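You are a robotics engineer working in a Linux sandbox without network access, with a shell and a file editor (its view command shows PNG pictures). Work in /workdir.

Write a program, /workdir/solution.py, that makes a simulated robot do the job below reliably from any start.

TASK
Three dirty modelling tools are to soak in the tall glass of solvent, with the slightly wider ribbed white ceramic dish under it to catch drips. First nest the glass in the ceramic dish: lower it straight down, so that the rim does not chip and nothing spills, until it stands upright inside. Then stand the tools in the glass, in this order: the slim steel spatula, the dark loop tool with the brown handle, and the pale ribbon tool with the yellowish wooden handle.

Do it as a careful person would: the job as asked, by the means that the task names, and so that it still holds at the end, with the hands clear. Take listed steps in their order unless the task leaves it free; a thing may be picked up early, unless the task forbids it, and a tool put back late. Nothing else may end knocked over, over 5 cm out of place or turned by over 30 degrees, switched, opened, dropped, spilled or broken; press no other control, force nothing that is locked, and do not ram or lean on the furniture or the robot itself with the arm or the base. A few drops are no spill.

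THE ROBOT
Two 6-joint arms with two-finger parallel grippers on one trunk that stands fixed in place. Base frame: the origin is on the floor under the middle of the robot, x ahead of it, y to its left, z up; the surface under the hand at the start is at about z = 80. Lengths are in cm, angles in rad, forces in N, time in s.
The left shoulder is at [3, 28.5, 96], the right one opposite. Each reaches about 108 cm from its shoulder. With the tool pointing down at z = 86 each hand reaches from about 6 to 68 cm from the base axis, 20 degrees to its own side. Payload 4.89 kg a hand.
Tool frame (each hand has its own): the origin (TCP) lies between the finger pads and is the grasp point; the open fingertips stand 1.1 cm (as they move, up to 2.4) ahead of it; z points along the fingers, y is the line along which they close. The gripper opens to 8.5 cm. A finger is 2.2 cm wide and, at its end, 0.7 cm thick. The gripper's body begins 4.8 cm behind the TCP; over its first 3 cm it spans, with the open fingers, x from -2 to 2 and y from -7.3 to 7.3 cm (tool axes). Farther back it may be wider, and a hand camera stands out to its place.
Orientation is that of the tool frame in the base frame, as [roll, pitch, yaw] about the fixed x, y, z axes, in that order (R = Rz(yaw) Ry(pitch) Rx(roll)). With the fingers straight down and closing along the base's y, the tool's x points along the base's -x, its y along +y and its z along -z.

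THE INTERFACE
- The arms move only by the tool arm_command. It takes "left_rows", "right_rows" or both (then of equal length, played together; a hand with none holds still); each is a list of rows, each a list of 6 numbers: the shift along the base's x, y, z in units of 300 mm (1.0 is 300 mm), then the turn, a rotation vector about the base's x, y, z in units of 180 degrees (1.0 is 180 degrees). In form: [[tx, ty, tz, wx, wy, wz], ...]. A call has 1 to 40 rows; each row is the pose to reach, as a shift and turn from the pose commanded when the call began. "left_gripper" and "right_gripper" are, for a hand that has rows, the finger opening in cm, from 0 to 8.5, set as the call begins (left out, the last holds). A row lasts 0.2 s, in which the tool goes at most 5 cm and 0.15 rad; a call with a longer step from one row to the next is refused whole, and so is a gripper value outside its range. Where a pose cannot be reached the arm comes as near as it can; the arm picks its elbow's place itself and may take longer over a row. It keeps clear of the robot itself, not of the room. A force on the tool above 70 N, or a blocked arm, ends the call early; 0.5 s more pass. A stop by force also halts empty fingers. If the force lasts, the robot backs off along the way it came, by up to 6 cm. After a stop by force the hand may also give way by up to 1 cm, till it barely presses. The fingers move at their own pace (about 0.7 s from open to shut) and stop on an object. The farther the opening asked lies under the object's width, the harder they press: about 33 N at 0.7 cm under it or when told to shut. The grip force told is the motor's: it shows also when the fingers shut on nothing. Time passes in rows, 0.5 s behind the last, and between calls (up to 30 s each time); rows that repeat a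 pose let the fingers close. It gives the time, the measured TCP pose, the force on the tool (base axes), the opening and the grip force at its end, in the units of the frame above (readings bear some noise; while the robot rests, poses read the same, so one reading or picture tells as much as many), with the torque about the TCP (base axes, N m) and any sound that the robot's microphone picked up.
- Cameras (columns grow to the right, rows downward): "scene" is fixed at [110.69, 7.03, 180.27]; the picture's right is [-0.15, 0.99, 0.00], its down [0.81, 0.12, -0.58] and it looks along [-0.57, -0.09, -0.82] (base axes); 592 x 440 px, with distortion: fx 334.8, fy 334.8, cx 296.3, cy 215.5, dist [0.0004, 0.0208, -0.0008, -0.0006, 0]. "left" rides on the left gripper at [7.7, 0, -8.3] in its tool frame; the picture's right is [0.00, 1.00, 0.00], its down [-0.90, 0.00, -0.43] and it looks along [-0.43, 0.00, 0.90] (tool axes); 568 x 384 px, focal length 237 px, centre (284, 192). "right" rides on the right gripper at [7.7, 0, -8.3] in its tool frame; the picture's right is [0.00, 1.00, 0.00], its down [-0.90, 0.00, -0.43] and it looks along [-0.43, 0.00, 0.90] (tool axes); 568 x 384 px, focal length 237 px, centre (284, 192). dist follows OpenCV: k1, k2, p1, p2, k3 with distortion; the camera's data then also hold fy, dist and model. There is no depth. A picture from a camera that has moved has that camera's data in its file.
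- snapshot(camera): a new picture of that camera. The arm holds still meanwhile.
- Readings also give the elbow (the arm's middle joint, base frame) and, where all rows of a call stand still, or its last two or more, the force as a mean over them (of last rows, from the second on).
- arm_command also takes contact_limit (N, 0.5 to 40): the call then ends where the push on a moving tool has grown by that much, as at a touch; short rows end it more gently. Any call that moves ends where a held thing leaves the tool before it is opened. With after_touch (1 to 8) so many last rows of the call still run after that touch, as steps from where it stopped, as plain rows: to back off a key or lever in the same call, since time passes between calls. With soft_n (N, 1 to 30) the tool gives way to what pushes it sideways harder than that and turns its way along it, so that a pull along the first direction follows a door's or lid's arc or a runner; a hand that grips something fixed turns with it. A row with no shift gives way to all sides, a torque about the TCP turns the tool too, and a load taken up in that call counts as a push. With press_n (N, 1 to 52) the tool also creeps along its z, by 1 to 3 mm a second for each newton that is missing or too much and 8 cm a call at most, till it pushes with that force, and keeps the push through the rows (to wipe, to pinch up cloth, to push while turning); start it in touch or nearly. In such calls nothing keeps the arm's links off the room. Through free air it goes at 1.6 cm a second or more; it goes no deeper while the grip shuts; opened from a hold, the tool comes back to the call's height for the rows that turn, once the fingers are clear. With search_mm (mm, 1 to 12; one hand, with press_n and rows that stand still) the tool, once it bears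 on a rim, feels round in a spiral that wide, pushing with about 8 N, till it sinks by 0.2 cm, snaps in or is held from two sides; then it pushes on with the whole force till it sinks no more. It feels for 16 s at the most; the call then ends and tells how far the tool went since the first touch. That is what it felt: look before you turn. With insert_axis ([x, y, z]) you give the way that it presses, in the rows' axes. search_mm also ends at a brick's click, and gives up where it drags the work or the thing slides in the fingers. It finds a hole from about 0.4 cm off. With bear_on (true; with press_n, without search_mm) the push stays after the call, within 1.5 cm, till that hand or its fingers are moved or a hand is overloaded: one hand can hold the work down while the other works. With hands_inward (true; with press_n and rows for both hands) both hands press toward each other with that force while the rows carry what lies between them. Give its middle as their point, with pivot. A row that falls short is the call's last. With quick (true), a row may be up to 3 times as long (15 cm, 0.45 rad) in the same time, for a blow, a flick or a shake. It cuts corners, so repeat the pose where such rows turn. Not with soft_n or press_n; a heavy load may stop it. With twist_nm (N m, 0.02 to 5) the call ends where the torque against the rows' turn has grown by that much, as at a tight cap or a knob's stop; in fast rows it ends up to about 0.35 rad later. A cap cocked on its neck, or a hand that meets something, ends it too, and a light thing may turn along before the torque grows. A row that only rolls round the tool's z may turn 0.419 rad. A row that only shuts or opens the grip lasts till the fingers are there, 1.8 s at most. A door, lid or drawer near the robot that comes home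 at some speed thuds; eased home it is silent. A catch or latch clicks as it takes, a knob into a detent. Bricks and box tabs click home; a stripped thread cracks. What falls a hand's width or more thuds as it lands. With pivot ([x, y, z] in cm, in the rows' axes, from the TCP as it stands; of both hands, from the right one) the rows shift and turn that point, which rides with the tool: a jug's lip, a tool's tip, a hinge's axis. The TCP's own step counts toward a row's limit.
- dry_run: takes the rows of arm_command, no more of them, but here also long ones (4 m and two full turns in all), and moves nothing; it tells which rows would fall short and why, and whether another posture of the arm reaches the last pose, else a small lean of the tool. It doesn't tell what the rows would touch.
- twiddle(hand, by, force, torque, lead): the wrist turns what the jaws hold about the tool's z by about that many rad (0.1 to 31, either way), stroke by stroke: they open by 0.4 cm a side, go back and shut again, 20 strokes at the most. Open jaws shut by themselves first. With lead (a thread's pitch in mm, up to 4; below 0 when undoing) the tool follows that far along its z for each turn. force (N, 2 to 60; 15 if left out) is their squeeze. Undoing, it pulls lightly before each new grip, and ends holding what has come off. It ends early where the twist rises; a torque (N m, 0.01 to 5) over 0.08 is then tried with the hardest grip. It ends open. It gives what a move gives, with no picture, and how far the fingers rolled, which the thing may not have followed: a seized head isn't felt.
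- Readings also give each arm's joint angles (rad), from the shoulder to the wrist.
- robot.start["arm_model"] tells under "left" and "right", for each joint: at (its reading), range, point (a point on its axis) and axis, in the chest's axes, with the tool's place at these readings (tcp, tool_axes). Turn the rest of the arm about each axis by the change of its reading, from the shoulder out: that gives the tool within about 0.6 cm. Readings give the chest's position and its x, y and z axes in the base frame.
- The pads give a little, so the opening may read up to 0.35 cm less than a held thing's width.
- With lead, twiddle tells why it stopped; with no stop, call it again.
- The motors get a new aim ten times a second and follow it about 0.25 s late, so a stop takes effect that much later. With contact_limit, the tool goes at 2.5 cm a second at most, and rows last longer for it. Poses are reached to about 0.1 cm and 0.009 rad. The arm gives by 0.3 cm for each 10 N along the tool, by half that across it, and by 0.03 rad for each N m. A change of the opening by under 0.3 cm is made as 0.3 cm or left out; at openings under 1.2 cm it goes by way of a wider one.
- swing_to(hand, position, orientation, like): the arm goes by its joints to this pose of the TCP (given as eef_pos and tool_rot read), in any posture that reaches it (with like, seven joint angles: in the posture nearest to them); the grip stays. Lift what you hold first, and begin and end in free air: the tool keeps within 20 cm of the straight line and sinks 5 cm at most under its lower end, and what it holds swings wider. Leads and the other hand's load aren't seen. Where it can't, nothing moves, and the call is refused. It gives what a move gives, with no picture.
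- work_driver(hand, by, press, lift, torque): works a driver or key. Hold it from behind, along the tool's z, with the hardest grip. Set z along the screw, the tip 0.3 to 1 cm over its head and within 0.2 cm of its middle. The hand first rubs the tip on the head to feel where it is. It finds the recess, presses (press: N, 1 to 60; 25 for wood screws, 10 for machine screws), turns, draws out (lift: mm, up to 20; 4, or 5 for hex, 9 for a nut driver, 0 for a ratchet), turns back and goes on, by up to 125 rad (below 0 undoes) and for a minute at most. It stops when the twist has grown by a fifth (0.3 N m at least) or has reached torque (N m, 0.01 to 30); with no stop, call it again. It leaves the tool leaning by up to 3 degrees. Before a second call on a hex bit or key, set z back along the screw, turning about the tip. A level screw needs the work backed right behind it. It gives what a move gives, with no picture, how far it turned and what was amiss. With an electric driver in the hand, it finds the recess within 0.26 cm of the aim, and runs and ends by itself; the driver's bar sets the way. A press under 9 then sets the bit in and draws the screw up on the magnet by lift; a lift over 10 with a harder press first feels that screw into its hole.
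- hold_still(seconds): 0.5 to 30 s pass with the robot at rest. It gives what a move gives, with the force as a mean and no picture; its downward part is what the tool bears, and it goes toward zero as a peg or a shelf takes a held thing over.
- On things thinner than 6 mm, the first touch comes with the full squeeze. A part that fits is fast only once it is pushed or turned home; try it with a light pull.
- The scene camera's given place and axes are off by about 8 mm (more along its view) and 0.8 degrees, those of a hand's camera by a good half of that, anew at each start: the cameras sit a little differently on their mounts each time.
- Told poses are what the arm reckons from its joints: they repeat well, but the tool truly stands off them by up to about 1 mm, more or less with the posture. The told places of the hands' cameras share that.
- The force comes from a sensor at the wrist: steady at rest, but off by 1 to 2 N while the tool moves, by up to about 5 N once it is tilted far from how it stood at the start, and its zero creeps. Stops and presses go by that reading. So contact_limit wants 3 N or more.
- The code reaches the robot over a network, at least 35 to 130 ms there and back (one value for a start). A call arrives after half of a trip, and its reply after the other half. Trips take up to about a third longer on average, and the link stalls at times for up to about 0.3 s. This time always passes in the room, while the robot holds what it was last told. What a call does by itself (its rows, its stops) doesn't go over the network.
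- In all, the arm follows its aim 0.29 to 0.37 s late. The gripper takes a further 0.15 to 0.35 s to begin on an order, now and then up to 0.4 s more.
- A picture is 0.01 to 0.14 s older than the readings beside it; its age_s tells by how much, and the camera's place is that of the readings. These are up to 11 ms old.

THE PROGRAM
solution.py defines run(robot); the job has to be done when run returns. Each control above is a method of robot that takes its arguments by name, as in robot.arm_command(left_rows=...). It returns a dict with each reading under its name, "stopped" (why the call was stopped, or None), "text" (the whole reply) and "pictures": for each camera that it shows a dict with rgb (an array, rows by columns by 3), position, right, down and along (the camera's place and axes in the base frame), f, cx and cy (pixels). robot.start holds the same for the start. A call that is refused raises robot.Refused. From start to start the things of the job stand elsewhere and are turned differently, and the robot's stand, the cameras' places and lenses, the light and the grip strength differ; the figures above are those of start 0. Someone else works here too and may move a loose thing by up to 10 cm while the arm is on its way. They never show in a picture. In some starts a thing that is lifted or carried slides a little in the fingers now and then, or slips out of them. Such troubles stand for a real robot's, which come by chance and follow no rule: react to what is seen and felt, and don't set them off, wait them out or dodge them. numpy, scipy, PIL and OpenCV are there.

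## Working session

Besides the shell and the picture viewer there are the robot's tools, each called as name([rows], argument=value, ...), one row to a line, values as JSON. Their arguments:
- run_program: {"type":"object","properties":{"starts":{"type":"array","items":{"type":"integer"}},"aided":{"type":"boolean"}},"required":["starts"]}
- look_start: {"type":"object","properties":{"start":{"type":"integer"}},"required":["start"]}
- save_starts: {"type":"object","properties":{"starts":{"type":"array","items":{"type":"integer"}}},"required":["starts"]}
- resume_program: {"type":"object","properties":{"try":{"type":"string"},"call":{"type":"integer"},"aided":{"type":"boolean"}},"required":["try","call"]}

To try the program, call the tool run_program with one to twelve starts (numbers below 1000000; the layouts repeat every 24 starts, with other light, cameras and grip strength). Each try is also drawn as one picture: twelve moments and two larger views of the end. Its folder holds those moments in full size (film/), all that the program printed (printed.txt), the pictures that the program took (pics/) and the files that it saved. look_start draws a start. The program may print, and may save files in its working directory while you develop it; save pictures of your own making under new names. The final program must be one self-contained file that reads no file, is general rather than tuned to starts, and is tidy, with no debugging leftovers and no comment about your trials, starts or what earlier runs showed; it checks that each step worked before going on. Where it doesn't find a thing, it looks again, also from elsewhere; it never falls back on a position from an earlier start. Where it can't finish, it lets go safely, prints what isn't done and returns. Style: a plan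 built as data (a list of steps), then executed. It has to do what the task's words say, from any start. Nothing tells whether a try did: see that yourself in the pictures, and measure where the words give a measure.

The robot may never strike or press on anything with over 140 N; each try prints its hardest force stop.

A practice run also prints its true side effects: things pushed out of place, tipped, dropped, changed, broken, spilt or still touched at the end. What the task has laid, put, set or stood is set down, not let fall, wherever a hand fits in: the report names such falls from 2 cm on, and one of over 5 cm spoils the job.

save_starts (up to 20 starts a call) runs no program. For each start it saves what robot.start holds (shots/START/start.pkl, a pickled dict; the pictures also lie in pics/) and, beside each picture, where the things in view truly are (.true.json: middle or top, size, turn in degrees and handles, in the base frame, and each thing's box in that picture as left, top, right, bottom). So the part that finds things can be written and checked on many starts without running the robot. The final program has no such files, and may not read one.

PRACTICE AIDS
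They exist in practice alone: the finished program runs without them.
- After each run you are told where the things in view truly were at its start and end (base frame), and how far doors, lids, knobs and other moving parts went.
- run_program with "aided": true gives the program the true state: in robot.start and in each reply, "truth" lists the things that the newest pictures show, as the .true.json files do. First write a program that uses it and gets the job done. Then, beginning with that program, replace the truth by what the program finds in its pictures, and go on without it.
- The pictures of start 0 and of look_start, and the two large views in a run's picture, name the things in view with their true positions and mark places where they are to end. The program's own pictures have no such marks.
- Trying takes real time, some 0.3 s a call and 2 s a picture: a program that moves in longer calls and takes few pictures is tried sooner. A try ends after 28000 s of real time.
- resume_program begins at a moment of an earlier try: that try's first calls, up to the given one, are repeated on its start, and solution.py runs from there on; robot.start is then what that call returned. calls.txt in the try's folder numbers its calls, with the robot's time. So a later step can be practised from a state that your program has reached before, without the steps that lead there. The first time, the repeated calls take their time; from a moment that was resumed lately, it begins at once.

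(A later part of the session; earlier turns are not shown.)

```bash
cd /workdir; cat src/g_plan.py
```

```text
# ---------------------------------------------------------------- planning moves

ROUGH_HAND = np.array([[0, 0, -1, 4.5], [0, 4, -6, 4], [0, -4, -6, 4], [7, 0, -10, 3.5], [0, 0, -12, 5.0]])
LINK_MARGIN = 1.5         # kept between the arm's links and the room
ARM_GAP = 3.5             # kept between the two arms
EASING = 0.25             # the room to be gained for each cm on the way out of a tight place
JOINT_TRAVEL = np.array([50.0, 50.0, 40.0, 20.0, 16.0, 8.0])      # cm that a turn of 1 rad is worth
CAMERA_AIM = aimed([-0.2, 0, 1], np.array([1.0, 0, 0]))           # the middle of the view past the fingers


def gaps(centres, radii, other_centres, other_radii):
    """The narrowest gap between a set of balls, in each of a batch of poses, and a set that stands still."""
    centres, other_centres = np.float32(centres), np.float32(other_centres)
    squares = -2 * centres @ other_centres.T
    squares += np.sum(centres ** 2, axis=-1)[..., None]
    squares += np.sum(other_centres ** 2, axis=-1)
    distances = np.sqrt(np.abs(squares, out=squares), out=squares)
    distances -= other_radii
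    return (distances.min(axis=-1) - radii).min(axis=-1)


def travel(a, b):
    return np.linalg.norm((a - b) * JOINT_TRAVEL, axis=-1)


def strain(q):
    """A cost for a nearly straight wrist or a tightly folded elbow."""
    return 6 * np.maximum(0.65 - np.sin(q[..., 4]), 0) + 6 * np.maximum(q[..., 2] - 2.4, 0)


def through(poses, spacing=0.5):
    """Hand poses along straight ways through these poses."""
    legs = [straight(a, b, spacing) for a, b in zip(poses, poses[1:])]
    return np.vstack([leg[0] for leg in legs]), np.vstack([leg[1] for leg in legs])


class Room:
    """What is known of the things round the robot, and the ways past them."""

    def __init__(self, body):
        self.body = body
        self.bench = None
        self.rims = {}            # vessel: the centre of its rim
        self.standing = {}        # tool: its rod in the glass, from the centre of the rim
        self.random = np.random.default_rng(0)

    def top_of(self, vessel):
        return self.rims[vessel][2] + max([0, *(rod.butt[2] + 0.3 for rod in self.standing.values() if vessel is GLASS)])

    def distance(self, points, ignore=(), wary=False):
        distance = self.bench.distance(points, wary)
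        for vessel, rim in self.rims.items():
            if vessel not in ignore:
                out = np.linalg.norm(points[..., :2] - rim[:2], axis=-1) - vessel.radius
                up = points[..., 2] - self.top_of(vessel)
                outside = np.hypot(np.maximum(out, 0), np.maximum(up, 0))
                distance = np.minimum(distance, outside + np.minimum(np.maximum(out, up), 0))
        return distance

    def rough_balls(self, hand, postures=None):
        """All the room an arm takes up in these postures, or as it stands."""
        centres, radii = self.body.arms[hand].balls(self.body.joints(hand) if postures is None else postures, ROUGH_HAND)
        return centres.reshape(-1, 3), np.tile(radii, len(centres))

    def slack(self, hand, q, on_hand, ignore=(), other_postures=None, wary=False):
        """The least room to spare in each posture, with the balls on_hand riding along."""
        arm = self.body.arms[hand]
        centres, radii = arm.balls(q, on_hand)
        radii[:-len(on_hand)] += LINK_MARGIN
        slack = (self.distance(centres, ignore, wary) - radii).min(axis=1)
        centres, radii = arm.balls(q, ROUGH_HAND)
        inner, outer = slice(len(arm.links[1]) + len(arm.links[2])), slice(-len(ROUGH_HAND), None)
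        spans = np.linalg.norm(centres[:, outer, None] - centres[:, None, inner], axis=-1)
        own = (spans - radii[outer, None] - radii[inner]).min(axis=(1, 2)) - 1.0
        trunk = gaps(centres[:, len(arm.links[1]):], radii[len(arm.links[1]):], TRUNK[:, :3], TRUNK[:, 3])
        apart = gaps(centres, radii, *self.rough_balls(other(hand), other_postures)) - ARM_GAP
        return np.min([slack, own, trunk, apart], axis=0)

    def crowding(self, hand, q, other_postures):
        """A cost for postures that leave the other arm little room to change its plans."""
        apart = gaps(*self.body.arms[hand].balls(q, ROUGH_HAND), *self.rough_balls(other(hand), other_postures))
        return 0.6 * np.maximum(ARM_GAP + 5 - apart, 0)

    def reach(self, hand, p, R, on_hand, ignore=(), other_postures=None):
        """The postures for a batch of hand poses and their slack, which is -inf out of reach."""
        q, reached = self.body.arms[hand].solve(p, R)
        return q, np.where(reached, self.slack(hand, q, on_hand, ignore, other_postures), -np.inf)

    def way_slack(self, hand, poses, on_hand, ignore=(), other_postures=None):
        """The least slack on the straight ways through these hand poses."""
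        q, slack = self.reach(hand, *through(poses, 1.5), on_hand, ignore, other_postures)
        return slack.min() if np.abs(np.diff(q, axis=0)).max() < 0.3 else -np.inf

    def route(self, hand, goal, on_hand, low=None):
        """Dense hand poses along a clear way to the posture goal; it keeps the point low near the ground."""
        arm, start = self.body.arms[hand], self.body.joints(hand)

        def postures(bends, count):
            share = np.linspace(0, 1, count)[:, None]
            q = start + share * (goal - start) + np.sin(np.pi * share * np.arange(1, 5)) @ bends
            return np.clip(q, np.minimum(arm.low, start), np.maximum(arm.high, start))

        def lack(q, wary):
            """How much room is missing along each way. Near a tight end, no more is asked for than there."""
            slack = self.slack(hand, q.reshape(-1, 6), on_hand, wary=wary).reshape(q.shape[:-1])
            p = arm.poses(q.reshape(-1, 6))[0].reshape(*q.shape[:-1], 3)
            asked = np.minimum(*(slack[..., end] + EASING * np.linalg.norm(p - p[..., end, :], axis=-1) - 0.3
                                 for end in ([0], [-1])))
            return np.maximum(np.minimum(asked, 0) - slack, 0)

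        def costs(bends, wary):
            q = postures(bends, 36)
            missing = lack(q, wary)
            cost = travel(q[:, 1:], q[:, :-1]).sum(axis=1) + 30 * missing.sum(axis=1) + 200 * missing.max(axis=1)
            if low is not None:
                p, R = arm.poses(q.reshape(-1, 6))
                points = p + R @ low
                cost += 6 * (points[:, 2] - self.bench.height(points)).reshape(len(q), -1).mean(axis=1)
            return cost

        direct = postures(np.zeros((4, 6)), 200)
        if low is None and lack(direct, True).max() < 0.3:
            return arm.poses(direct)
        for wary, reserve in (True, 0.0), (True, 0.7), (False, 0.0), (False, 0.6), (False, 1.2):
            mean = np.outer([1, 0, 0.25, 0], reserve * (arm.rest - (start + goal) / 2) * [0, 1, 1, 1, 1, 0])
            spread = np.outer([1.0, 0.5, 0.3, 0.2], [0.15, 0.15, 0.2, 0.25, 0.25, 0.3])
            best = mean
            for _ in range(16):
                bends = np.concatenate([best[None], mean + spread * self.random.standard_normal((70, 4, 6))])
                elite = bends[np.argsort(costs(bends, wary))[:10]]
                best, mean, spread = elite[0], elite.mean(axis=0), 0.6 * spread + 0.4 * elite.std(axis=0)
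            way = postures(best, 200)
            if lack(way, False).max() < 0.3 and (not wary or lack(way, True).max() < 1.0):
                return arm.poses(way)
        raise Failed(f"found no clear way for the {hand} arm")

    def viewpoints(self, hand, points, distance, other_postures=None):
        """The postures that have all the points in clear view, and the direction from them to the camera in each."""
        azimuth, elevation, roll = (np.radians(a).ravel() for a in np.meshgrid(
            np.arange(0, 360, 15), (20, 32, 45, 58, 71, 84), (0, 45, -45, 90, -90, 180)))
        directions = np.column_stack([np.cos(azimuth) * np.cos(elevation), np.sin(azimuth) * np.cos(elevation),
                                      np.sin(elevation)])
        R = aimed(-directions, UP) @ turn(np.outer(roll, UP)) @ CAMERA_AIM.T
        target = np.mean(points, axis=0)
        eyes = target + distance * directions
        q, slack = self.reach(hand, eyes - R @ CAMERA_AT, R, hand_balls(FULL_OPEN, 2.5), (), other_postures)
        right, down, ahead = np.moveaxis((points - eyes[:, None]) @ R @ CAMERA_AXES, -1, 0)
        lower_edge = np.where(np.abs(right) < 0.25 * ahead, 0.5, 0.12)
        framed = np.all((np.abs(right) < 1.1 * ahead) & (down > -0.76 * ahead) & (down < lower_edge * ahead), axis=1)
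        sight = target + directions[:, None] * np.linspace(9, distance, 8)[:, None]
        unhidden = gaps(sight, np.zeros(8), *self.rough_balls(other(hand), other_postures)) > 0
        usable = (slack > 0) & framed & unhidden & self.bench.in_sight(eyes[:, None], points).all(axis=1)
        return q[usable], directions[usable]


# ---------------------------------------------------------------- planning the glass's way into the dish

GLASS_HOLDS = ((70, 7.0), (62, 10.0), (45, 11.8), (0, 11.2))     # the hand's lean, its height over the foot
CARRY_HEIGHT = 1.2
OVER_DISH = DISH.height + 1.3


@dataclass(frozen=True)
class GlassPlan:
    """One hand's way of holding the glass: its orientation at the pick and at the dish."""
    hand: str
    height: float
    pick: np.ndarray
    place: np.ndarray

    def resembles(self, plan):
        return ((self.hand, self.height) == (plan.hand, plan.height)
                and max(np.linalg.norm(self.pick - plan.pick), np.linalg.norm(self.place - plan.place)) < 0.5)

    def at(self, centre, R, foot=0.0):
        """The hand pose that holds the glass round centre, with its foot so far over the table."""
        return np.r_[centre[:2], TABLE_Z + foot + self.height], R

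    def clear_of(self, centre, R, foot=0.0):
        """The pose from which the open hand slides round the glass."""
        level = R[:, 2] * [1, 1, 0]
        back = -unit(level) * 7.5 + UP if np.linalg.norm(level) > 0.5 else UP * 8.0
        return self.at(centre, R, foot)[0] + back, R

    def beside(self, glass, dish, foot):
        """The pose that holds the glass next to the dish, on the side that it comes from."""
        touching = GLASS.radius + DISH.radius
        gap = np.clip(np.linalg.norm((glass - dish)[:2]), touching + 0.5, touching + 1.6)
        return self.at(dish[:2] + gap * unit((glass - dish)[:2]), self.place, foot)

    def way(self, glass, dish):
        """The hand's poses at the glass and on the way from there, and those at the dish."""
        return ([self.clear_of(glass, self.pick), self.at(glass, self.pick), self.beside(glass, dish, CARRY_HEIGHT)],
                [self.beside(glass, dish, OVER_DISH), self.at(dish, self.place, OVER_DISH),
                 self.at(dish, self.place, DISH.floor), self.clear_of(dish, self.place, DISH.floor)])


def repeats(pose, missed, near):
    """How many of the hand poses that came to nothing are so near to this one."""
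    return sum(np.linalg.norm(p - pose[0]) + 2 * np.linalg.norm(R - pose[1]) < near for p, R in missed)


def glass_plans(room, parked, missed):
    """Ways to take the glass by its wall and carry it into the dish: the best first, and no two alike."""
    glass, dish = room.rims[GLASS], room.rims[DISH]
    azimuths = np.radians(np.arange(0, 360, 15))
    on_hand = hand_balls(FULL_OPEN, 0.8)
    options = []
    for hand, (rank, (lean, height)) in itertools.product(HANDS, enumerate(GLASS_HOLDS)):
        plans = [GlassPlan(hand, height, R, R) for R in (leaning(a, np.radians(lean)) for a in azimuths)]

        def costs(centre, foot):
            poses = [pose for plan in plans for pose in (plan.at(centre, plan.pick, foot),
                                                         plan.clear_of(centre, plan.pick, foot))]
            q, slack = room.reach(hand, *map(np.array, zip(*poses)), on_hand, [GLASS], parked[other(hand)])
            return np.where(slack > 0, strain(q) - 0.5 * np.minimum(slack, 2), np.inf).reshape(-1, 2).max(axis=1), q[::2]

        (at_glass, q_glass), (at_dish, q_dish) = costs(glass, 0.0), costs(dish, DISH.floor)
        at_glass += travel(q_glass, parked[hand]) / 40
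        at_glass += [2 * repeats(plan.at(glass, plan.pick), missed, 2.5) for plan in plans]
        for i, j in itertools.product(np.flatnonzero(at_glass < np.inf), np.flatnonzero(at_dish < np.inf)):
            swing = np.linalg.norm(rotvec(plans[i].pick.T @ plans[j].pick))
            cost = 5 * rank + 1.5 * swing + at_glass[i] + at_dish[j] + travel(q_glass[i], q_dish[j]) / 40
            options.append((cost, replace(plans[i], place=plans[j].pick)))
    considered = []
    for _, plan in sorted(options, key=lambda option: option[0]):
        if len(considered) < 150 and not any(plan.resembles(earlier) for earlier in considered):
            considered.append(plan)
            if room.way_slack(plan.hand, sum(plan.way(glass, dish), []), on_hand, [GLASS], parked[other(plan.hand)]) > 0:
                yield plan


# ---------------------------------------------------------------- planning a tool's way into the glass

PAD_CORNER = np.array([-PAD_HALF, 0.0, TIP_Z])       # what touches down first when the hand leans
TOOL_OPENING = 2.7
LOW_CARRY = 4.0
TABLE_EDGE = 21.0
BARE_TABLE = (29.0, -33.0), (52.0, 37.0)


@dataclass(frozen=True)
class Grasp:
    """A pinch on a lying tool, with the hand leaning along it so that the tool points ahead."""
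    hand: str
    rod: Rod
    grip: float
    lean: float
    twist: float

    @property
    def makeshift(self):
        """Whether it only serves to lay the tool where it can be taken properly."""
        tool = self.rod.tool
        return self.grip not in tool.grips or abs(self.twist) > 0.5 or np.degrees(self.lean) < tool.lean - 15

    @property
    def opening(self):
        return TOOL_OPENING + 3 * abs(np.sin(self.twist))

    @property
    def pose(self):
        R = leaning(np.arctan2(self.rod.axis[1], self.rod.axis[0]) + self.twist, self.lean)
        return self.rod.at(self.grip) - UP * self.rod.tool.parts[0].radius - R @ PAD_CORNER, R

    @property
    def approach(self):
        """The poses on the way in: standing off, hovering, just over the grip."""
        p, R = self.pose
        back = -R[:, 2] * [1, 1, 0]
        return [(p + back * 7.0 + UP * 6.0, R), (p + back * 0.8 + UP * 2.6, R), (p + UP * 1.0, R)]

    def lift(self, p, R):
        """The poses on the way out with the tool, from where the hand has closed."""
        far, near, over = (spot - self.pose[0] for spot, _ in self.approach)
        return [(p + offset, R) for offset in (0, over, near, (near + far) / 2)]

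    def held(self, p, R):
        """The rod in the frame of the hand that has closed at this pose, drawn midway between the fingers."""
        held = self.rod.seen_from(p, R)
        axis = unit(held.axis * [1, 0, 1])
        return replace(held, butt=held.at(self.grip) * [1, 0, 1] - self.grip * axis, axis=axis)


def grasp_options(rod, hand, makeshift):
    """Grasps of one kind, each with its cost."""
    tool = rod.tool
    if makeshift:
        choices = itertools.product(np.arange(1.2, tool.handle - 0.5, 1.5), (0, 20, 40, 60),
                                    (0, 25, -25, 50, -50, 180, 155, -155, 130, -130))
    else:
        choices = itertools.product(tool.grips, (66, 60, 53, 45, 35), (0, 14, -14, 28, -28))
    for (grip, lean, twist), end in itertools.product(choices, (rod, rod.reversed())[:1 + tool.two_ended]):
        grasp = Grasp(hand, end, grip, np.radians(lean), np.radians(twist))
        yield 14 * abs(np.sin(grasp.twist)) + (
            12 + abs(grip - tool.handle / 2) / 3 if makeshift else
            1.5 * tool.grips.index(grip) + abs(lean - tool.lean) / 8), grasp


def plan_grasp(room, rod, parked, missed):
    """The best grasp that the room allows, by a hand that can go on to the glass, unlike those that missed."""
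    ranked = []
    for hand, makeshift in itertools.product(HANDS, (False, True)):
        costs, grasps = zip(*grasp_options(rod, hand, makeshift))
        if not makeshift:
            try:
                plan_insertion(room, hand, grasps[0].held(*grasps[0].pose), parked[other(hand)])
            except Failed:
                costs = np.add(costs, 12)
        for opening in {grasp.opening for grasp in grasps}:
            alike = [(cost, grasp) for cost, grasp in zip(costs, grasps) if grasp.opening == opening]
            p, R = map(np.array, zip(*(pose for _, grasp in alike for pose in grasp.approach)))
            q, slack = room.reach(hand, p, R, padded(gripper_balls(opening), 0.3), (), parked[other(hand)])
            pads = room.distance(p[:, None] + finger_balls(opening)[:, :3] @ R.transpose(0, 2, 1)).min(axis=1)
            for (cost, grasp), spare, gap, first in zip(alike, slack.reshape(-1, 3).min(axis=1), pads[2::3], q[::3]):
                cost += 15 * max(0.5 - gap, 0) - 1.5 * min(spare, 1.2) + travel(first, parked[hand]) / 100
                cost += 3 * repeats(grasp.pose, missed, 1.2)
                ranked += [(cost, grasp)] * bool(spare > 0)
    for _, grasp in sorted(ranked, key=lambda option: option[0]):
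        on_hand = padded(gripper_balls(grasp.opening), 0.3)
        if room.way_slack(grasp.hand, grasp.approach, on_hand, (), parked[other(grasp.hand)]) > 0:
            return grasp
    raise Failed(f"found no way to grip the {rod.tool.name} where it lies")


def holding(held, directions, wrist_sides):
    """Hand orientations that point a held tool in these directions, with the wrist toward these sides."""
    return aimed(directions, wrist_sides) @ aimed(held.axis, np.array([1.0, 0, -1.0])).T


def plan_laying(room, hand, held, parked, onward=None):
    """The pose, if any, that holds a tool just over the bare table: on the way to a posture, or for either hand."""
    spots = level_grid(*BARE_TABLE, 3.0, TABLE_Z + held.tool.parts[0].radius).reshape(-1, 1, 3)
    spots, axes = (part.reshape(-1, 3) for part in np.broadcast_arrays(spots, SPOKES[::2]))
    line = spots[:, None] + np.linspace(-0.5, 0.5, 7)[:, None] * held.tool.length * axes[:, None]
    around = line[:, :, None] + 4.0 * SPOKES[::6]
    free = ((room.bench.height(around) < TABLE_Z + 0.3) & (around[..., 0] > TABLE_EDGE + 4)).all(axis=(1, 2))
    free &= room.distance(line + UP * 4).min(axis=1) > 3.7
    costs = np.where(free, np.linalg.norm((spots - room.rims[GLASS])[:, :2], axis=1) / 8, np.inf)
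    near = np.argsort(costs)[:700]
    spots, axes, costs, R = spots[near], axes[near], costs[near], holding(held, axes[near], UP)
    p, on_hand = spots - R @ held.middle, padded(gripper_balls(TOOL_OPENING), 0.3)
    q, slack = room.reach(hand, p + UP * LOW_CARRY, R, hand_balls(TOOL_OPENING, 2.5), (), parked[other(hand)])
    costs += strain(q) + travel(q, room.body.joints(hand)) / 40 + np.where(slack > 0, 0, np.inf)
    if onward is not None:
        costs += travel(q, onward) / 25
    else:
        tool = held.tool
        retakes = [Grasp(hand, Rod(tool, spot - axis * tool.length / 2, axis), tool.grips[0], np.radians(tool.lean), 0)
                   for spot, axis in zip(spots, axes)]
        poses = tuple(map(np.array, zip(*(grasp.approach[2] for grasp in retakes))))
        costs += sum(6 * (room.reach(h, *poses, on_hand, (), parked[other(h)])[1] < 0.5) for h in HANDS)
    for i in np.argsort(costs)[:min(40, np.isfinite(costs).sum())]:
        if room.way_slack(hand, [(p[i] + UP * 6, R[i]), (p[i] + UP, R[i])], on_hand, (), parked[other(hand)]) > 0:
            return p[i] + UP * LOW_CARRY, R[i]
    return None


@dataclass(frozen=True)
class Insertion:
    """A straight way down into the glass: at p the tool's tip is on its floor, and the hand may sink to p + least."""
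    p: np.ndarray
    R: np.ndarray
    least: float
    hover: float

    def pose(self, rise):
        return self.p + UP * rise, self.R


def plan_insertion(room, hand, held, other_postures=None, blocked=()):
    """Where to lower a held tool so that it reaches the floor by the wall, past the tools that stand there."""
    rim = room.rims[GLASS]
    floor = rim[2] - GLASS.height + GLASS.floor
    opening = held.tool.release
    fingers = hand_balls(opening)
    fingers, tool = fingers[fingers[:, 2] > -8], held.balls()
    balls, on_tool = np.vstack([fingers, tool]), np.arange(len(fingers) + len(tool)) >= len(fingers)
    margins = np.r_[np.full(len(fingers), 0.2), np.linspace(0.15, 0.55, len(tool))]
    entering = np.abs(balls[:, 1]) < opening / 2 + 1.5
    standing = [ball + [*rim, 0] for rod in room.standing.values() for ball in rod.balls(30)]
    grip = (PAD_CORNER - held.butt) @ held.axis
    azimuths = np.radians(np.arange(0, 360, 15))
    upright = holding(held, -UP, np.array([heading(a) for a in azimuths]))

    def judge(x):
        """x: where the grip is over the glass, and how far the tool leans toward x and y."""
        R = turn(np.cross(UP, np.pad(x[..., 2:], ((0, 0), (0, 0), (0, 1)))).reshape(-1, 3)).reshape(*x.shape[:2], 3, 3)
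        R = R @ upright[:, None]
        p = np.concatenate([rim[:2] + x[..., :2] - (R @ held.at(grip))[..., :2], floor - (R @ held.tip)[..., 2:]], axis=-1)
        centres = p[..., None, :] + balls[:, :3] @ np.swapaxes(R, -1, -2)
        out = np.linalg.norm(centres[..., :2] - rim[:2], axis=-1)
        from_wall = np.maximum(GLASS_BORE - out, np.where(on_tool, 0, np.maximum(out - GLASS.radius, 0)))
        overlap = (balls[:, 3] + margins) ** 2 - from_wall ** 2
        least = np.where(overlap > 0, rim[2] + np.sqrt(np.abs(overlap)) - centres[..., 2], -1.5).max(axis=-1)
        centres[..., 2] += np.maximum(least, 0)[..., None]
        passing = np.full(least.shape, np.inf)
        for *spot, radius in standing:
            offsets = np.maximum(centres[..., entering, :] - spot, [-np.inf, -np.inf, 0])
            passing = np.minimum(passing, (np.linalg.norm(offsets, axis=-1) - balls[entering, 3]).min(axis=-1) - radius)
        upper = on_tool & (centres[..., 2] < rim[2] + 0.5) & (centres[..., 2] > floor + 7)
        to_lean = np.where(upper, GLASS_BORE - out - balls[:, 3], 3.0).min(axis=-1)
        lean = np.linalg.norm(x[..., 2:], axis=-1)
        outward = np.sum(unit(x[..., :2] + 1e-6) * x[..., 2:], axis=-1)
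        cost = (2.5 * np.maximum(least, 0) + 0.8 * np.maximum(least, -0.8) + 4 * np.maximum(0.7 - passing, 0)
                + 0.8 * to_lean + 6 * np.abs(lean - 0.13) + 6 * (lean - outward))
        for tip in blocked:
            cost += 4 * np.maximum(1.5 - np.linalg.norm(centres[..., -1, :2] - tip[:2], axis=-1), 0)
        return cost, p, R, least

    best = np.zeros((len(azimuths), 1, 4))
    for spread in 0.7 ** np.arange(9):
        x = best + spread * np.array([1.2, 1.2, 0.15, 0.15]) * room.random.standard_normal((len(azimuths), 70, 4))
        x = np.concatenate([best, x], axis=1)
        best = np.take_along_axis(x, judge(x)[0].argmin(axis=1)[:, None, None], axis=1)
    costs, p, R, least = (value[:, 0] for value in judge(best))
    hover = room.top_of(GLASS) + 3.0 - floor
    on_hand = hand_balls(opening, 1.5)
    q, slack = room.reach(hand, p + UP * hover, R, on_hand, list(room.rims), other_postures)
    costs = costs + travel(q, room.body.joints(hand)) / 35
    for i in np.argsort(costs):
        plan = Insertion(p[i], R[i], least[i], hover)
        way = [plan.pose(hover), plan.pose(max(least[i], 0))]
        if slack[i] > 0 and least[i] < 4.5 and room.way_slack(hand, way, on_hand, list(room.rims), other_postures) > 0:
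            return plan
    raise Failed(f"found no way to lower the {held.tool.name} into the glass")
```

```bash
cd /workdir; cat src/f_tool.py src/d_ring.py
```

```text
# ---------------------------------------------------------------- finding the tools

@dataclass(frozen=True)
class Finish:
    """A surface's tone and its tolerances. Yellowness fades with the light; a rare finish is not seen near by."""
    tone: tuple
    tolerance: tuple
    fading: float = 0.0
    rare: bool = False

    def match(self, tones):
        off = tones - np.float32(self.tone)
        off[..., 2] -= self.fading * off[..., 0]
        off /= np.float32(self.tolerance)
        return 1 / (1 + 0.25 * np.einsum("...k,...k", off, off) ** 2)


@dataclass(frozen=True)
class Part:
    """A stretch of a tool, measured from its butt. With a weight below 0 it must not look like this."""
    start: float
    length: int
    radius: float
    finish: Finish
    weight: float


@dataclass(frozen=True)
class Tool:
    name: str
    length: float
    handle: float         # its length
    parts: tuple
    sure: float           # a score that no other thing reaches
    grips: tuple          # where it may be held, from the butt, best first
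    lean: float           # the hand's best lean for that, in degrees
    widths: tuple         # least and greatest opening while it is held
    release: float        # the opening that lets it go
    tip_radius: float
    two_ended: bool = False
    blurred_parts: tuple = ()         # how it looks from afar, where that differs
    wire: tuple = ()                  # the corners of a flat wire loop: from the butt, off the axis
    held_parts: tuple = ()            # its outline where it hangs from the hand, in any light
    standing_parts: tuple = ()        # how its upper end looks where it stands in the glass
    standing_sure: float = 0.0        # a score that the glass does not reach without it


ANY = Finish((5.5, 0.2, 0.2), (9, 9, 9))
STEEL = Finish((5.8, 0.08, 0.08), (9, 0.08, 0.08), rare=True)
BROWN = Finish((5.05, 0.45, 0.115), (0.65, 0.11, 0.042), 0.05, rare=True)
BLURRED_BROWN = Finish((4.95, 0.47, 0.17), (0.5, 0.07, 0.05), rare=True)
PALE_WOOD = Finish((5.85, 0.31, 0.26), (1.0, 0.065, 0.05))
DULL_METAL = Finish((5.5, 0.22, 0.18), (1.1, 0.2, 0.1))
FERRULE = Finish((4.7, 0.35, 0.18), (0.9, 0.18, 0.1))
DARK = Finish((4.0, 0.4, 0.1), (0.9, 0.4, 0.2))
UPRIGHT_BROWN = Finish((4.8, 0.40, 0.15), (0.9, 0.17, 0.08))
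UPRIGHT_WOOD = Finish((5.4, 0.41, 0.23), (1.3, 0.11, 0.08))

SPATULA = Tool(
    "steel spatula", 16.0, 16.0,
    (Part(0.0, 5, 0.25, STEEL, 0.3), Part(5.0, 6, 0.25, STEEL, 0.4), Part(11.0, 5, 0.25, STEEL, 0.3),
     Part(-1.2, 1, 0.25, STEEL, -0.6), Part(16.2, 1, 0.25, STEEL, -0.6)),
    sure=0.62, grips=(5.0, 4.3), lean=56, widths=(0.2, 0.9), release=1.25, tip_radius=0.45, two_ended=True,
    held_parts=(Part(6.0, 6, 0.25, ANY, 0.3), Part(12.0, 3, 0.3, ANY, 0.3), Part(14.9, 1, 0.25, ANY, 0.4),
                Part(16.1, 1, 0.25, ANY, -0.8)),
    standing_parts=(Part(0.1, 2, 0.25, ANY, 0.5), Part(2.6, 5, 0.25, ANY, 0.5), Part(-1.4, 1, 0.25, ANY, -0.7)),
    standing_sure=0.52)
LOOP_TOOL = Tool(
    "dark loop tool", 11.1, 7.05,
    (Part(0.05, 3, 0.42, BROWN, 0.35), Part(3.05, 4, 0.42, BROWN, 0.4), Part(7.4, 1, 0.17, DULL_METAL, 0.25),
     Part(-1.2, 1, 0.42, BROWN, -0.7), Part(9.0, 1, 0.42, BROWN, -0.7), Part(11.3, 2, 0.2, ANY, -0.4)),
    sure=0.44, grips=(1.4, 1.9), lean=66, widths=(0.35, 1.2), release=1.35, tip_radius=0.9,
    blurred_parts=(Part(0.05, 3, 0.42, BLURRED_BROWN, 0.45), Part(3.05, 4, 0.42, BLURRED_BROWN, 0.55),
                   Part(-1.2, 1, 0.42, BLURRED_BROWN, -0.7), Part(8.6, 1, 0.42, BLURRED_BROWN, -0.7)),
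    held_parts=(Part(3.0, 3, 0.42, DARK, 0.35), Part(6.0, 1, 0.42, DARK, 0.45), Part(7.3, 1, 0.17, ANY, 0.2),
                Part(7.2, 1, 0.42, DARK, -0.8), Part(9.7, 2, 0.42, ANY, -0.5)),
    standing_parts=(Part(0.1, 3, 0.42, UPRIGHT_BROWN, 0.6), Part(3.1, 3, 0.42, ANY, 0.4),
                    Part(-1.4, 1, 0.42, ANY, -0.7)),
    standing_sure=0.48,
    wire=((9.7, 0.3), (10.7, 0.85), (11.0, 0.6), (11.0, -0.6), (10.7, -0.85), (9.7, -0.3)))
RIBBON_TOOL = Tool(
    "pale ribbon tool", 15.9, 12.5,
    (Part(0.3, 7, 0.63, PALE_WOOD, 0.35), Part(7.5, 5, 0.46, PALE_WOOD, 0.3), Part(12.7, 2, 0.3, FERRULE, 0.35),
     Part(-1.1, 1, 0.6, PALE_WOOD, -0.2), Part(11.4, 1, 0.3, FERRULE, -0.6), Part(15.4, 1, 0.3, FERRULE, -0.5)),
    sure=0.53, grips=(2.0, 3.0, 4.0), lean=54, widths=(0.45, 1.7), release=1.9, tip_radius=0.4,
    held_parts=(Part(4.5, 4, 0.6, ANY, 0.3), Part(8.5, 4, 0.45, ANY, 0.3), Part(13.6, 1, 0.3, DARK, 0.4),
                Part(14.8, 1, 0.3, DARK, -0.6), Part(16.0, 1, 0.3, ANY, -0.5)),
    standing_parts=(Part(0.1, 3, 0.63, UPRIGHT_WOOD, 0.6), Part(3.1, 4, 0.63, ANY, 0.4),
                    Part(-1.4, 1, 0.63, ANY, -0.7)),
    standing_sure=0.45)

TONE_STEPS = np.float32([0.15, 0.03, 0.03])       # differences in tone that just catch the eye
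USUAL_LIGHT, DEEP_SHADE = 5.8, 4.6
TOP_CELL = 0.2


def across(radius):
    """Where to sample across a rod: the ground near by, its flank, three places on it, and so on out."""
    half = np.array([0.5 * radius, radius + 0.25, radius + 1.1])
    return np.r_[-half[::-1], 0.0, half]


def rod_evidence(tones, finish):
    """How much seven tones taken across a rod (first axis) look like one, from 0 to 1."""
    left, on, right = tones[1], (tones[2] + tones[3] + tones[4]) / 3, tones[5]
    offset, span = (on - left) / TONE_STEPS, (right - left) / TONE_STEPS
    share = np.clip(np.einsum("...k,...k", offset, span) / (np.einsum("...k,...k", span, span) + 1e-3), 0, 1)
    offset -= share[..., None] * span
    contrast = np.einsum("...k,...k", offset, offset) ** 0.75
    evidence = contrast / (contrast + 2.0)
    if not finish.rare:
        return evidence * finish.match(on)
    alike = [finish.match(tone) for tone in (tones[0], *tones[2:5], tones[6])]
    return (evidence * (alike[1] + 2 * alike[2] + alike[3]) / 4
            * (1 - np.maximum(alike[0], alike[4]) + 0.55 * np.minimum(alike[0], alike[4])))


def tool_score(parts, evidences):
    score = 1.0
    for part, evidence in zip(parts, evidences):
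        score = score * ((evidence + 0.02) ** part.weight if part.weight > 0 else 1 + part.weight * evidence)
    return score


@dataclass(frozen=True)
class Rod:
    """Where a tool is: its butt, the direction from there to its tip, and how well that was seen."""
    tool: Tool
    butt: np.ndarray
    axis: np.ndarray
    score: float = 0.0

    def at(self, distance):
        return self.butt + np.multiply.outer(distance, self.axis)

    @property
    def middle(self):
        return self.at(self.tool.length / 2)

    @property
    def tip(self):
        return self.at(self.tool.length)

    def reversed(self):
        """The tool the other way round, with its handle where it was."""
        return replace(self, butt=self.at(self.tool.handle), axis=-self.axis)

    def carried(self, p, R):
        """From a hand's frame into the room."""
        return replace(self, butt=p + R @ self.butt, axis=R @ self.axis)

    def seen_from(self, p, R):
        """From the room into a hand's frame."""
        return replace(self, butt=(self.butt - p) @ R, axis=self.axis @ R)

    def balls(self, count=16):
        stations = np.linspace(0.3, self.tool.length - self.tool.tip_radius, count)
        solid = [part for part in self.tool.parts if part.weight > 0]
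        radii = np.interp(stations, [part.start + part.length / 2 for part in solid], [part.radius for part in solid])
        return np.column_stack([self.at(stations), np.r_[radii[:-1], self.tool.tip_radius]])


def rod_scores(pictures, tool, butts, axes, parts=()):
    """How well the pictures show the tool (or these parts for it) at each of these places, from 0 to 1."""
    parts = parts or tool.parts
    sums, counts = np.zeros((2, len(parts), len(butts)))
    for picture in pictures:
        sides = unit(np.cross(axes, butts + axes * tool.length / 2 - picture.position))[:, None, None]
        for index, part in enumerate(parts):
            stations = part.start + np.arange(part.length)[:, None] + [0.17, 0.5, 0.83]
            line = butts[:, None, None] + stations[..., None] * axes[:, None, None]
            tones, seen = picture.sample(picture.tones, line + np.multiply.outer(across(part.radius), sides))
            tones = tones.mean(axis=3)
            seen = seen[1:-1].all(axis=(0, 3)) & (tones[..., 0].max(axis=0) > DEEP_SHADE)
            weights = np.where(seen, 1.0, 0.25)
            evidence = np.where(seen, rod_evidence(tones, part.finish), 0.15)
            sums[index] += np.sum(weights * evidence, axis=1)
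            counts[index] += weights.sum(axis=1)
    return tool_score(parts, sums / counts)


def fit_rod(pictures, rod, side, pivot, steps, parts=()):
    """Refine a rod. The steps: along it, toward side, across both, and turns about pivot toward the last two."""
    frame = aimed(rod.axis, side).T[[2, 0, 1]]

    def places(x):
        axes = unit(rod.axis + x[:, 3:] @ frame[1:])
        return rod.at(pivot) + x[:, :3] @ frame - pivot * axes, axes

    def score(x):
        return rod_scores(pictures, rod.tool, *places(x), parts)

    best = climb(score, np.zeros(5), steps)[None]
    butts, axes = places(best)
    return Rod(rod.tool, butts[0], axes[0], float(score(best)[0]))


def laid_on(bench, rod):
    """The rod, given from above, resting on the ground under it."""
    stations = np.linspace(0, rod.tool.length, 16)
    slope, level = np.polyfit(stations, bench.height(rod.at(stations)), 1)
    return replace(rod, butt=np.r_[rod.butt[:2], level + 0.35], axis=unit(np.r_[unit(rod.axis[:2]), slope]))


def top_view(pictures, bench, low, high):
    """The pictures blended into one view from straight above, and the place of each of its cells."""
    grid = level_grid(low, high, TOP_CELL)
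    grid[..., 2] = bench.height(grid) + 0.35
    total, weights = np.zeros(grid.shape, np.float32), np.zeros(grid.shape[:2], np.float32)
    for picture in pictures:
        tones, seen = picture.sample(picture.tones, grid)
        coarse = grid[2::5, 2::5]
        offsets = picture.position - coarse
        sharpness = bench.in_sight(picture.position, coarse) * (offsets[..., 2] / np.sum(offsets ** 2, axis=-1)) ** 4
        weight = cv2.resize(np.float32(1e6 * sharpness), seen.shape[::-1]) * seen
        weight *= cv2.blur(np.float32(weight > 0), (15, 15)) ** 4
        lit = np.float32(seen & (tones[..., 0] > DEEP_SHADE))
        tones[..., 0] -= cv2.blur((tones[..., 0] - USUAL_LIGHT) * lit, (61, 61)) / (cv2.blur(lit, (61, 61)) + 0.2)
        total += tones * weight[..., None]
        weights += weight
    roughness = cv2.morphologyEx(np.float32(grid[..., 2]), cv2.MORPH_GRADIENT, np.ones((7, 7)))
    usable = (weights > 1e-3) & (roughness < 1.8) & bench.covers(grid)
    return np.where(usable[..., None], total / (weights[..., None] + 1e-9), np.nan).astype(np.float32), grid


def distinct(rods, count):
    """The best rods, without those that repeat a better one."""
    kept = []
    for rod in sorted(rods, key=lambda rod: -rod.score):
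        if all(np.linalg.norm(rod.at(3.5) - better.at(3.5)) > 3 and np.linalg.norm(rod.middle - better.middle) > 3
               for better in kept):
            kept.append(rod)
    return kept[:count]


def shifted(image, right, down):
    """The image as seen so many cm farther right and down."""
    return cv2.warpAffine(image, np.float32([[1, 0, -right / TOP_CELL], [0, 1, -down / TOP_CELL]]), image.shape[1::-1])


def lying_candidates(view, grid, tool, count, blurred):
    """The likeliest places of the tool in a top view, best first."""
    parts = blurred and tool.blurred_parts or tool.parts
    middle, found = np.array(view.shape[1::-1]) / 2, []
    for azimuth in np.radians(np.arange(0, 180, 2.5)):
        axes = np.column_stack([heading(azimuth)[1::-1], heading(azimuth + np.pi / 2)[1::-1]])
        size = np.int32(2 * middle @ np.abs(axes))
        to_view = np.column_stack([axes, middle - axes @ size / 2])
        turned = cv2.warpAffine(view, to_view, size, flags=cv2.INTER_LINEAR | cv2.WARP_INVERSE_MAP,
                                borderValue=(np.nan,) * 3)
        turned = cv2.filter2D(turned, -1, np.full((1, round(1 / TOP_CELL)), TOP_CELL))
        pieces = {key: np.nan_to_num(rod_evidence([shifted(turned, 0, w) for w in across(key[0])], key[1]))
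                  for key in {(part.radius, part.finish) for part in parts}}
        for way in (1,) if tool.two_ended else (1, -1):
            score = tool_score(parts, [
                shifted(cv2.blur(pieces[part.radius, part.finish], (round(part.length / TOP_CELL) - 4, 1)),
                        way * (part.start + part.length / 2), 0) for part in parts])
            for _ in range(count):
                _, best, _, (column, row) = cv2.minMaxLoc(score)
                cv2.circle(score, (column, row), round(3 / TOP_CELL), 0, -1)
                butt = grid[0, 0] + TOP_CELL * np.r_[(to_view @ [column, row, 1])[::-1], 0]
                found.append(Rod(tool, butt, way * heading(azimuth), best))
    return distinct(found, count)


def supported(bench, tool, butts, axes):
    """How believable it is that the tool rests there, neither sunk into the ground nor floating, from 0 to 1."""
    points = butts[:, None] + np.linspace(0, tool.length, 6)[:, None] * axes[:, None]
    ground = bench.height(points[:, :, None] + 3.0 * SPOKES[::6])
    sunk = (ground.min(axis=-1) - points[..., 2]).max(axis=-1)
    afloat = (points[..., 2] - ground.max(axis=-1)).min(axis=-1) - 0.9
    return 1 / (1 + np.maximum(0, np.maximum(sunk, afloat)) ** 2)


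def in_depth(pictures, bench, picture, rod):
    """Slide a rod's ends along one picture's rays to where all the pictures agree best."""
    heights = np.arange(TABLE_Z + 0.3, TABLE_Z + 9.5, 0.3)
    butts, tips = (picture.on_level(picture.project(end), z.ravel())
                   for end, z in zip((rod.butt, rod.tip), np.meshgrid(heights, heights)))
    axes = unit(tips - butts)
    butts = (butts + tips - axes * rod.tool.length) / 2
    scores = rod_scores(pictures, rod.tool, butts, axes) * supported(bench, rod.tool, butts, axes)
    best = np.argmax(scores - 0.1 * np.abs(axes[:, 2]))
    return Rod(rod.tool, butts[best], axes[best], scores[best])


def spotted(pictures, bench, tool, centre, reach):
    """Likely places of a tool round centre, on the table or on what stands there, each seen in one picture."""
    low, high = centre[:2] - reach, centre[:2] + reach
    ground = bench.height(level_grid(low, high, 1.0))
    raised = ground > TABLE_Z + 3
    levels = [np.median(ground[part]) + 0.4 for part in (raised, ~raised) if part.mean() > 0.03]
    rods = []
    for picture, level in itertools.product(pictures, levels):
        grid = level_grid(low, high, TOP_CELL, level)
        tones, seen = picture.sample(picture.tones, grid)
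        tones[~seen] = np.nan
        blurred = np.linalg.norm(picture.position - centre) > 30
        rods += [in_depth(pictures, bench, picture, rod) for rod in lying_candidates(tones, grid, tool, 2, blurred)]
    return rods


def wire_score(pictures, rod):
    """How well the pictures show the tool's wire loop at the rod's tip, however it is rolled, from 0 to 1."""
    frame, corners = aimed(rod.axis, UP).T, np.array(rod.tool.wire)
    starts, ends = corners[:-1:2], corners[1::2]
    marks = starts + np.linspace(0, 1, 5)[:, None, None] * (ends - starts)

    def score(x):
        spread = np.cos(x[:, 3:]) * frame[1] + np.sin(x[:, 3:]) * frame[0]
        planes = np.stack(np.broadcast_arrays(rod.axis, spread), axis=1)[:, None]
        points = (rod.butt + x[:, :3] @ frame)[:, None, None] + marks @ planes
        total = 0
        for picture in pictures:
            flanks = 0.22 * unit(np.cross((ends - starts) @ planes, points - picture.position))
            tones, seen = picture.sample(picture.tones, np.array([points - flanks, points, points + flanks]))
            left, on, right = tones[..., 0]
            ridge = np.maximum(on - np.maximum(left, right), np.minimum(left, right) - on)
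            total = total + (np.tanh(np.maximum(ridge, 0) / 0.12) * seen.all(axis=0)).mean(axis=1)
        return np.prod(total / len(pictures) + 0.02, axis=1) ** (1 / len(starts))

    return float(score(climb(score, np.zeros(4), (0.1, 0.1, 0.12, 0.12))[None])[0])


def refined(pictures, rod):
    """The rod fitted in all its freedoms, whichever way round suits the pictures better."""
    def fit(start):
        found = fit_rod(pictures, start, np.cross(UP, start.axis), 4.0, (0.25, 0.15, 0.2, 0.025, 0.035))
        return replace(found, score=found.score * (0.5 + wire_score(pictures, found))) if rod.tool.wire else found

    rod = fit(rod)
    return rod if rod.tool.two_ended else max(rod, fit(rod.reversed()), key=lambda option: option.score)


def standing_in(pictures, rim, tools):
    """The places of these tools in the glass, each with its tip on the floor, leaning on the wall or on another."""
    depth = GLASS.height - GLASS.floor
    tips = level_grid((-2.4, -2.4), (2.5, 2.5), 0.6, -depth).reshape(-1, 3)
    tips = tips[np.linalg.norm(tips[:, :2], axis=1) < GLASS_BORE - 0.3]
    found = {}
    for tool in sorted(tools, key=lambda tool: -tool.parts[0].radius):
        rests = np.vstack([(GLASS_BORE - tool.parts[0].radius) * SPOKES, 1.6 * SPOKES[::3], 0.7 * SPOKES[::8]])
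        rests += UP * min(0.0, tool.length - 0.3 - depth)
        axes = unit(tips[:, None] - rests).reshape(-1, 3)
        butts = rim + np.repeat(tips, len(rests), axis=0) - tool.length * axes
        scores = rod_scores(pictures, tool, butts, axes, tool.standing_parts)
        for rod in found.values():
            apart = np.linalg.norm(np.cross((butts + np.multiply.outer([1, 5], axes)) - rod.butt, rod.axis), axis=-1)
            scores *= apart.mean(axis=0) > rod.tool.parts[0].radius + tool.parts[0].radius
        best = np.argmax(scores)
        found[tool] = fit_rod(pictures, Rod(tool, butts[best], axes[best]), heading(0), 2.0,
                              (0.15, 0.1, 0.1, 0.015, 0.015), tool.standing_parts)
    return found


def in_fingers(pictures, held, grip, p, R):
    """A held rod (in the hand's frame) as the pictures show it, in case it has slid or swung in the fingers."""
    slides, swings = (part.reshape(-1, 1) for part in np.meshgrid(np.arange(-2, 2.1, 0.2), np.arange(-1.3, 0.4, 0.02)))
    axes = turn(swings * [0, 1, 0]) @ held.axis
    butts = held.at(grip) + (slides - grip) * axes
    scores = rod_scores(pictures, held.tool, p + butts @ R.T, axes @ R.T, held.tool.held_parts)
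    best = np.argmax(scores * (0.75 + 0.25 / (1 + slides ** 2 + (swings / 0.1) ** 2)).ravel())
    rod = Rod(held.tool, butts[best], axes[best]).carried(p, R)
    return fit_rod(pictures, rod, R[:, 1], grip, (0, 0.05, 0, 0.01, 0), held.tool.held_parts).seen_from(p, R)
# ---------------------------------------------------------------- finding the glass and the dish

@dataclass(frozen=True)
class Vessel:
    """A round vessel, known by its rim: a dark (-1) or bright (+1) line in one colour channel."""
    name: str
    height: float
    radius: float
    rim_radius: float
    rim_flank: float
    channel: int
    polarity: int
    backdrop: float       # the rim shows only against ground that is lighter (or darker) than this
    floor: float


GLASS = Vessel("glass", 14.9, 3.2, 3.11, 0.32, 0, -1, 35, 1.3)
DISH = Vessel("dish", 4.6, 4.5, 4.28, 0.45, 2, 1, 240, 0.8)
GLASS_BORE = 2.85
RIM_SEEN = 0.5
SPOKES = np.array([heading(a) for a in np.linspace(0, 2 * np.pi, 48, endpoint=False)])


def rim_strength(inside, on, outside):
    return np.tanh(np.clip(on - np.maximum(inside, outside), -0.05, None) / 0.2)


def rim_image(picture, vessel):
    return vessel.polarity * np.log(np.float32(picture.rgb[..., vessel.channel]) + 15)


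def rim_score(picture, vessel, centres):
    """How well the picture shows a rim round each centre (0 to 1), and how much of it is in view."""
    points = np.asarray(centres)[..., None, :] + vessel.rim_radius * SPOKES
    flanks = vessel.rim_flank * unit(np.cross(np.cross(UP, SPOKES), points - picture.position))
    values, seen = picture.sample(rim_image(picture, vessel), np.array([points - flanks, points, points + flanks]))
    seen = seen.all(axis=0) & (np.maximum(values[0], values[2]) < vessel.polarity * np.log(vessel.backdrop + 15))
    strength = rim_strength(*values) * seen
    return strength.sum(axis=-1) / np.maximum(seen.sum(axis=-1), len(SPOKES) / 2), seen.mean(axis=-1)


def rim_map(picture, vessel, grid, cell):
    """rim_score for a whole level grid at once."""
    values, seen = picture.sample(rim_image(picture, vessel), grid)
    values[~seen] = np.nan
    total, count = np.zeros((2, *values.shape), np.float32)
    for spoke in SPOKES[::2]:
        strength = rim_strength(*(
            cv2.warpAffine(values, np.float32([[1, 0, -r * spoke[1] / cell], [0, 1, -r * spoke[0] / cell]]),
                           values.shape[::-1], borderValue=np.nan)
            for r in vessel.rim_radius + vessel.rim_flank * np.array([-1, 0, 1])))
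        total += np.nan_to_num(strength)
        count += np.isfinite(strength)
    return total / np.maximum(count, 20)


def fit_rim(pictures, vessel, near, free_height=False):
    """The rim's centre that suits these pictures best, and its score."""
    def score(centres):
        marks = np.array([rim_score(p, vessel, centres) for p in pictures])
        return (marks[:, 0] * marks[:, 1]).sum(axis=0) / np.maximum(marks[:, 1].sum(axis=0), 0.5)

    centre = climb(score, near, (0.15, 0.15, 0.25 * free_height))
    return centre, float(score(centre))


def find_rim(pictures, vessel, z, near=(38.0, -8.0), reach=(26.0, 52.0)):
    """The centre of the vessel's rim at height z, or None if these pictures do not show it."""
    cell, margin = 0.15, np.add(reach, vessel.radius + 1)
    grid = level_grid(near[:2] - margin, near[:2] + margin, cell, z)
    maps = np.array([rim_map(p, vessel, grid, cell) for p in pictures])
    ranked = np.sort([cv2.dilate(m, np.ones((3, 3))) for m in maps], axis=0)
    votes = cv2.GaussianBlur(ranked[-3:].mean(axis=0), (0, 0), 1.0)
    peak = np.unravel_index(np.argmax(votes), votes.shape)
    showing = [p for p, m in zip(pictures, maps) if cv2.dilate(m, np.ones((5, 5)))[peak] > 0.7 * RIM_SEEN]
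    if not showing:
        return None
    centre, score = fit_rim(showing, vessel, grid[peak])
    return centre if score > RIM_SEEN else None
```

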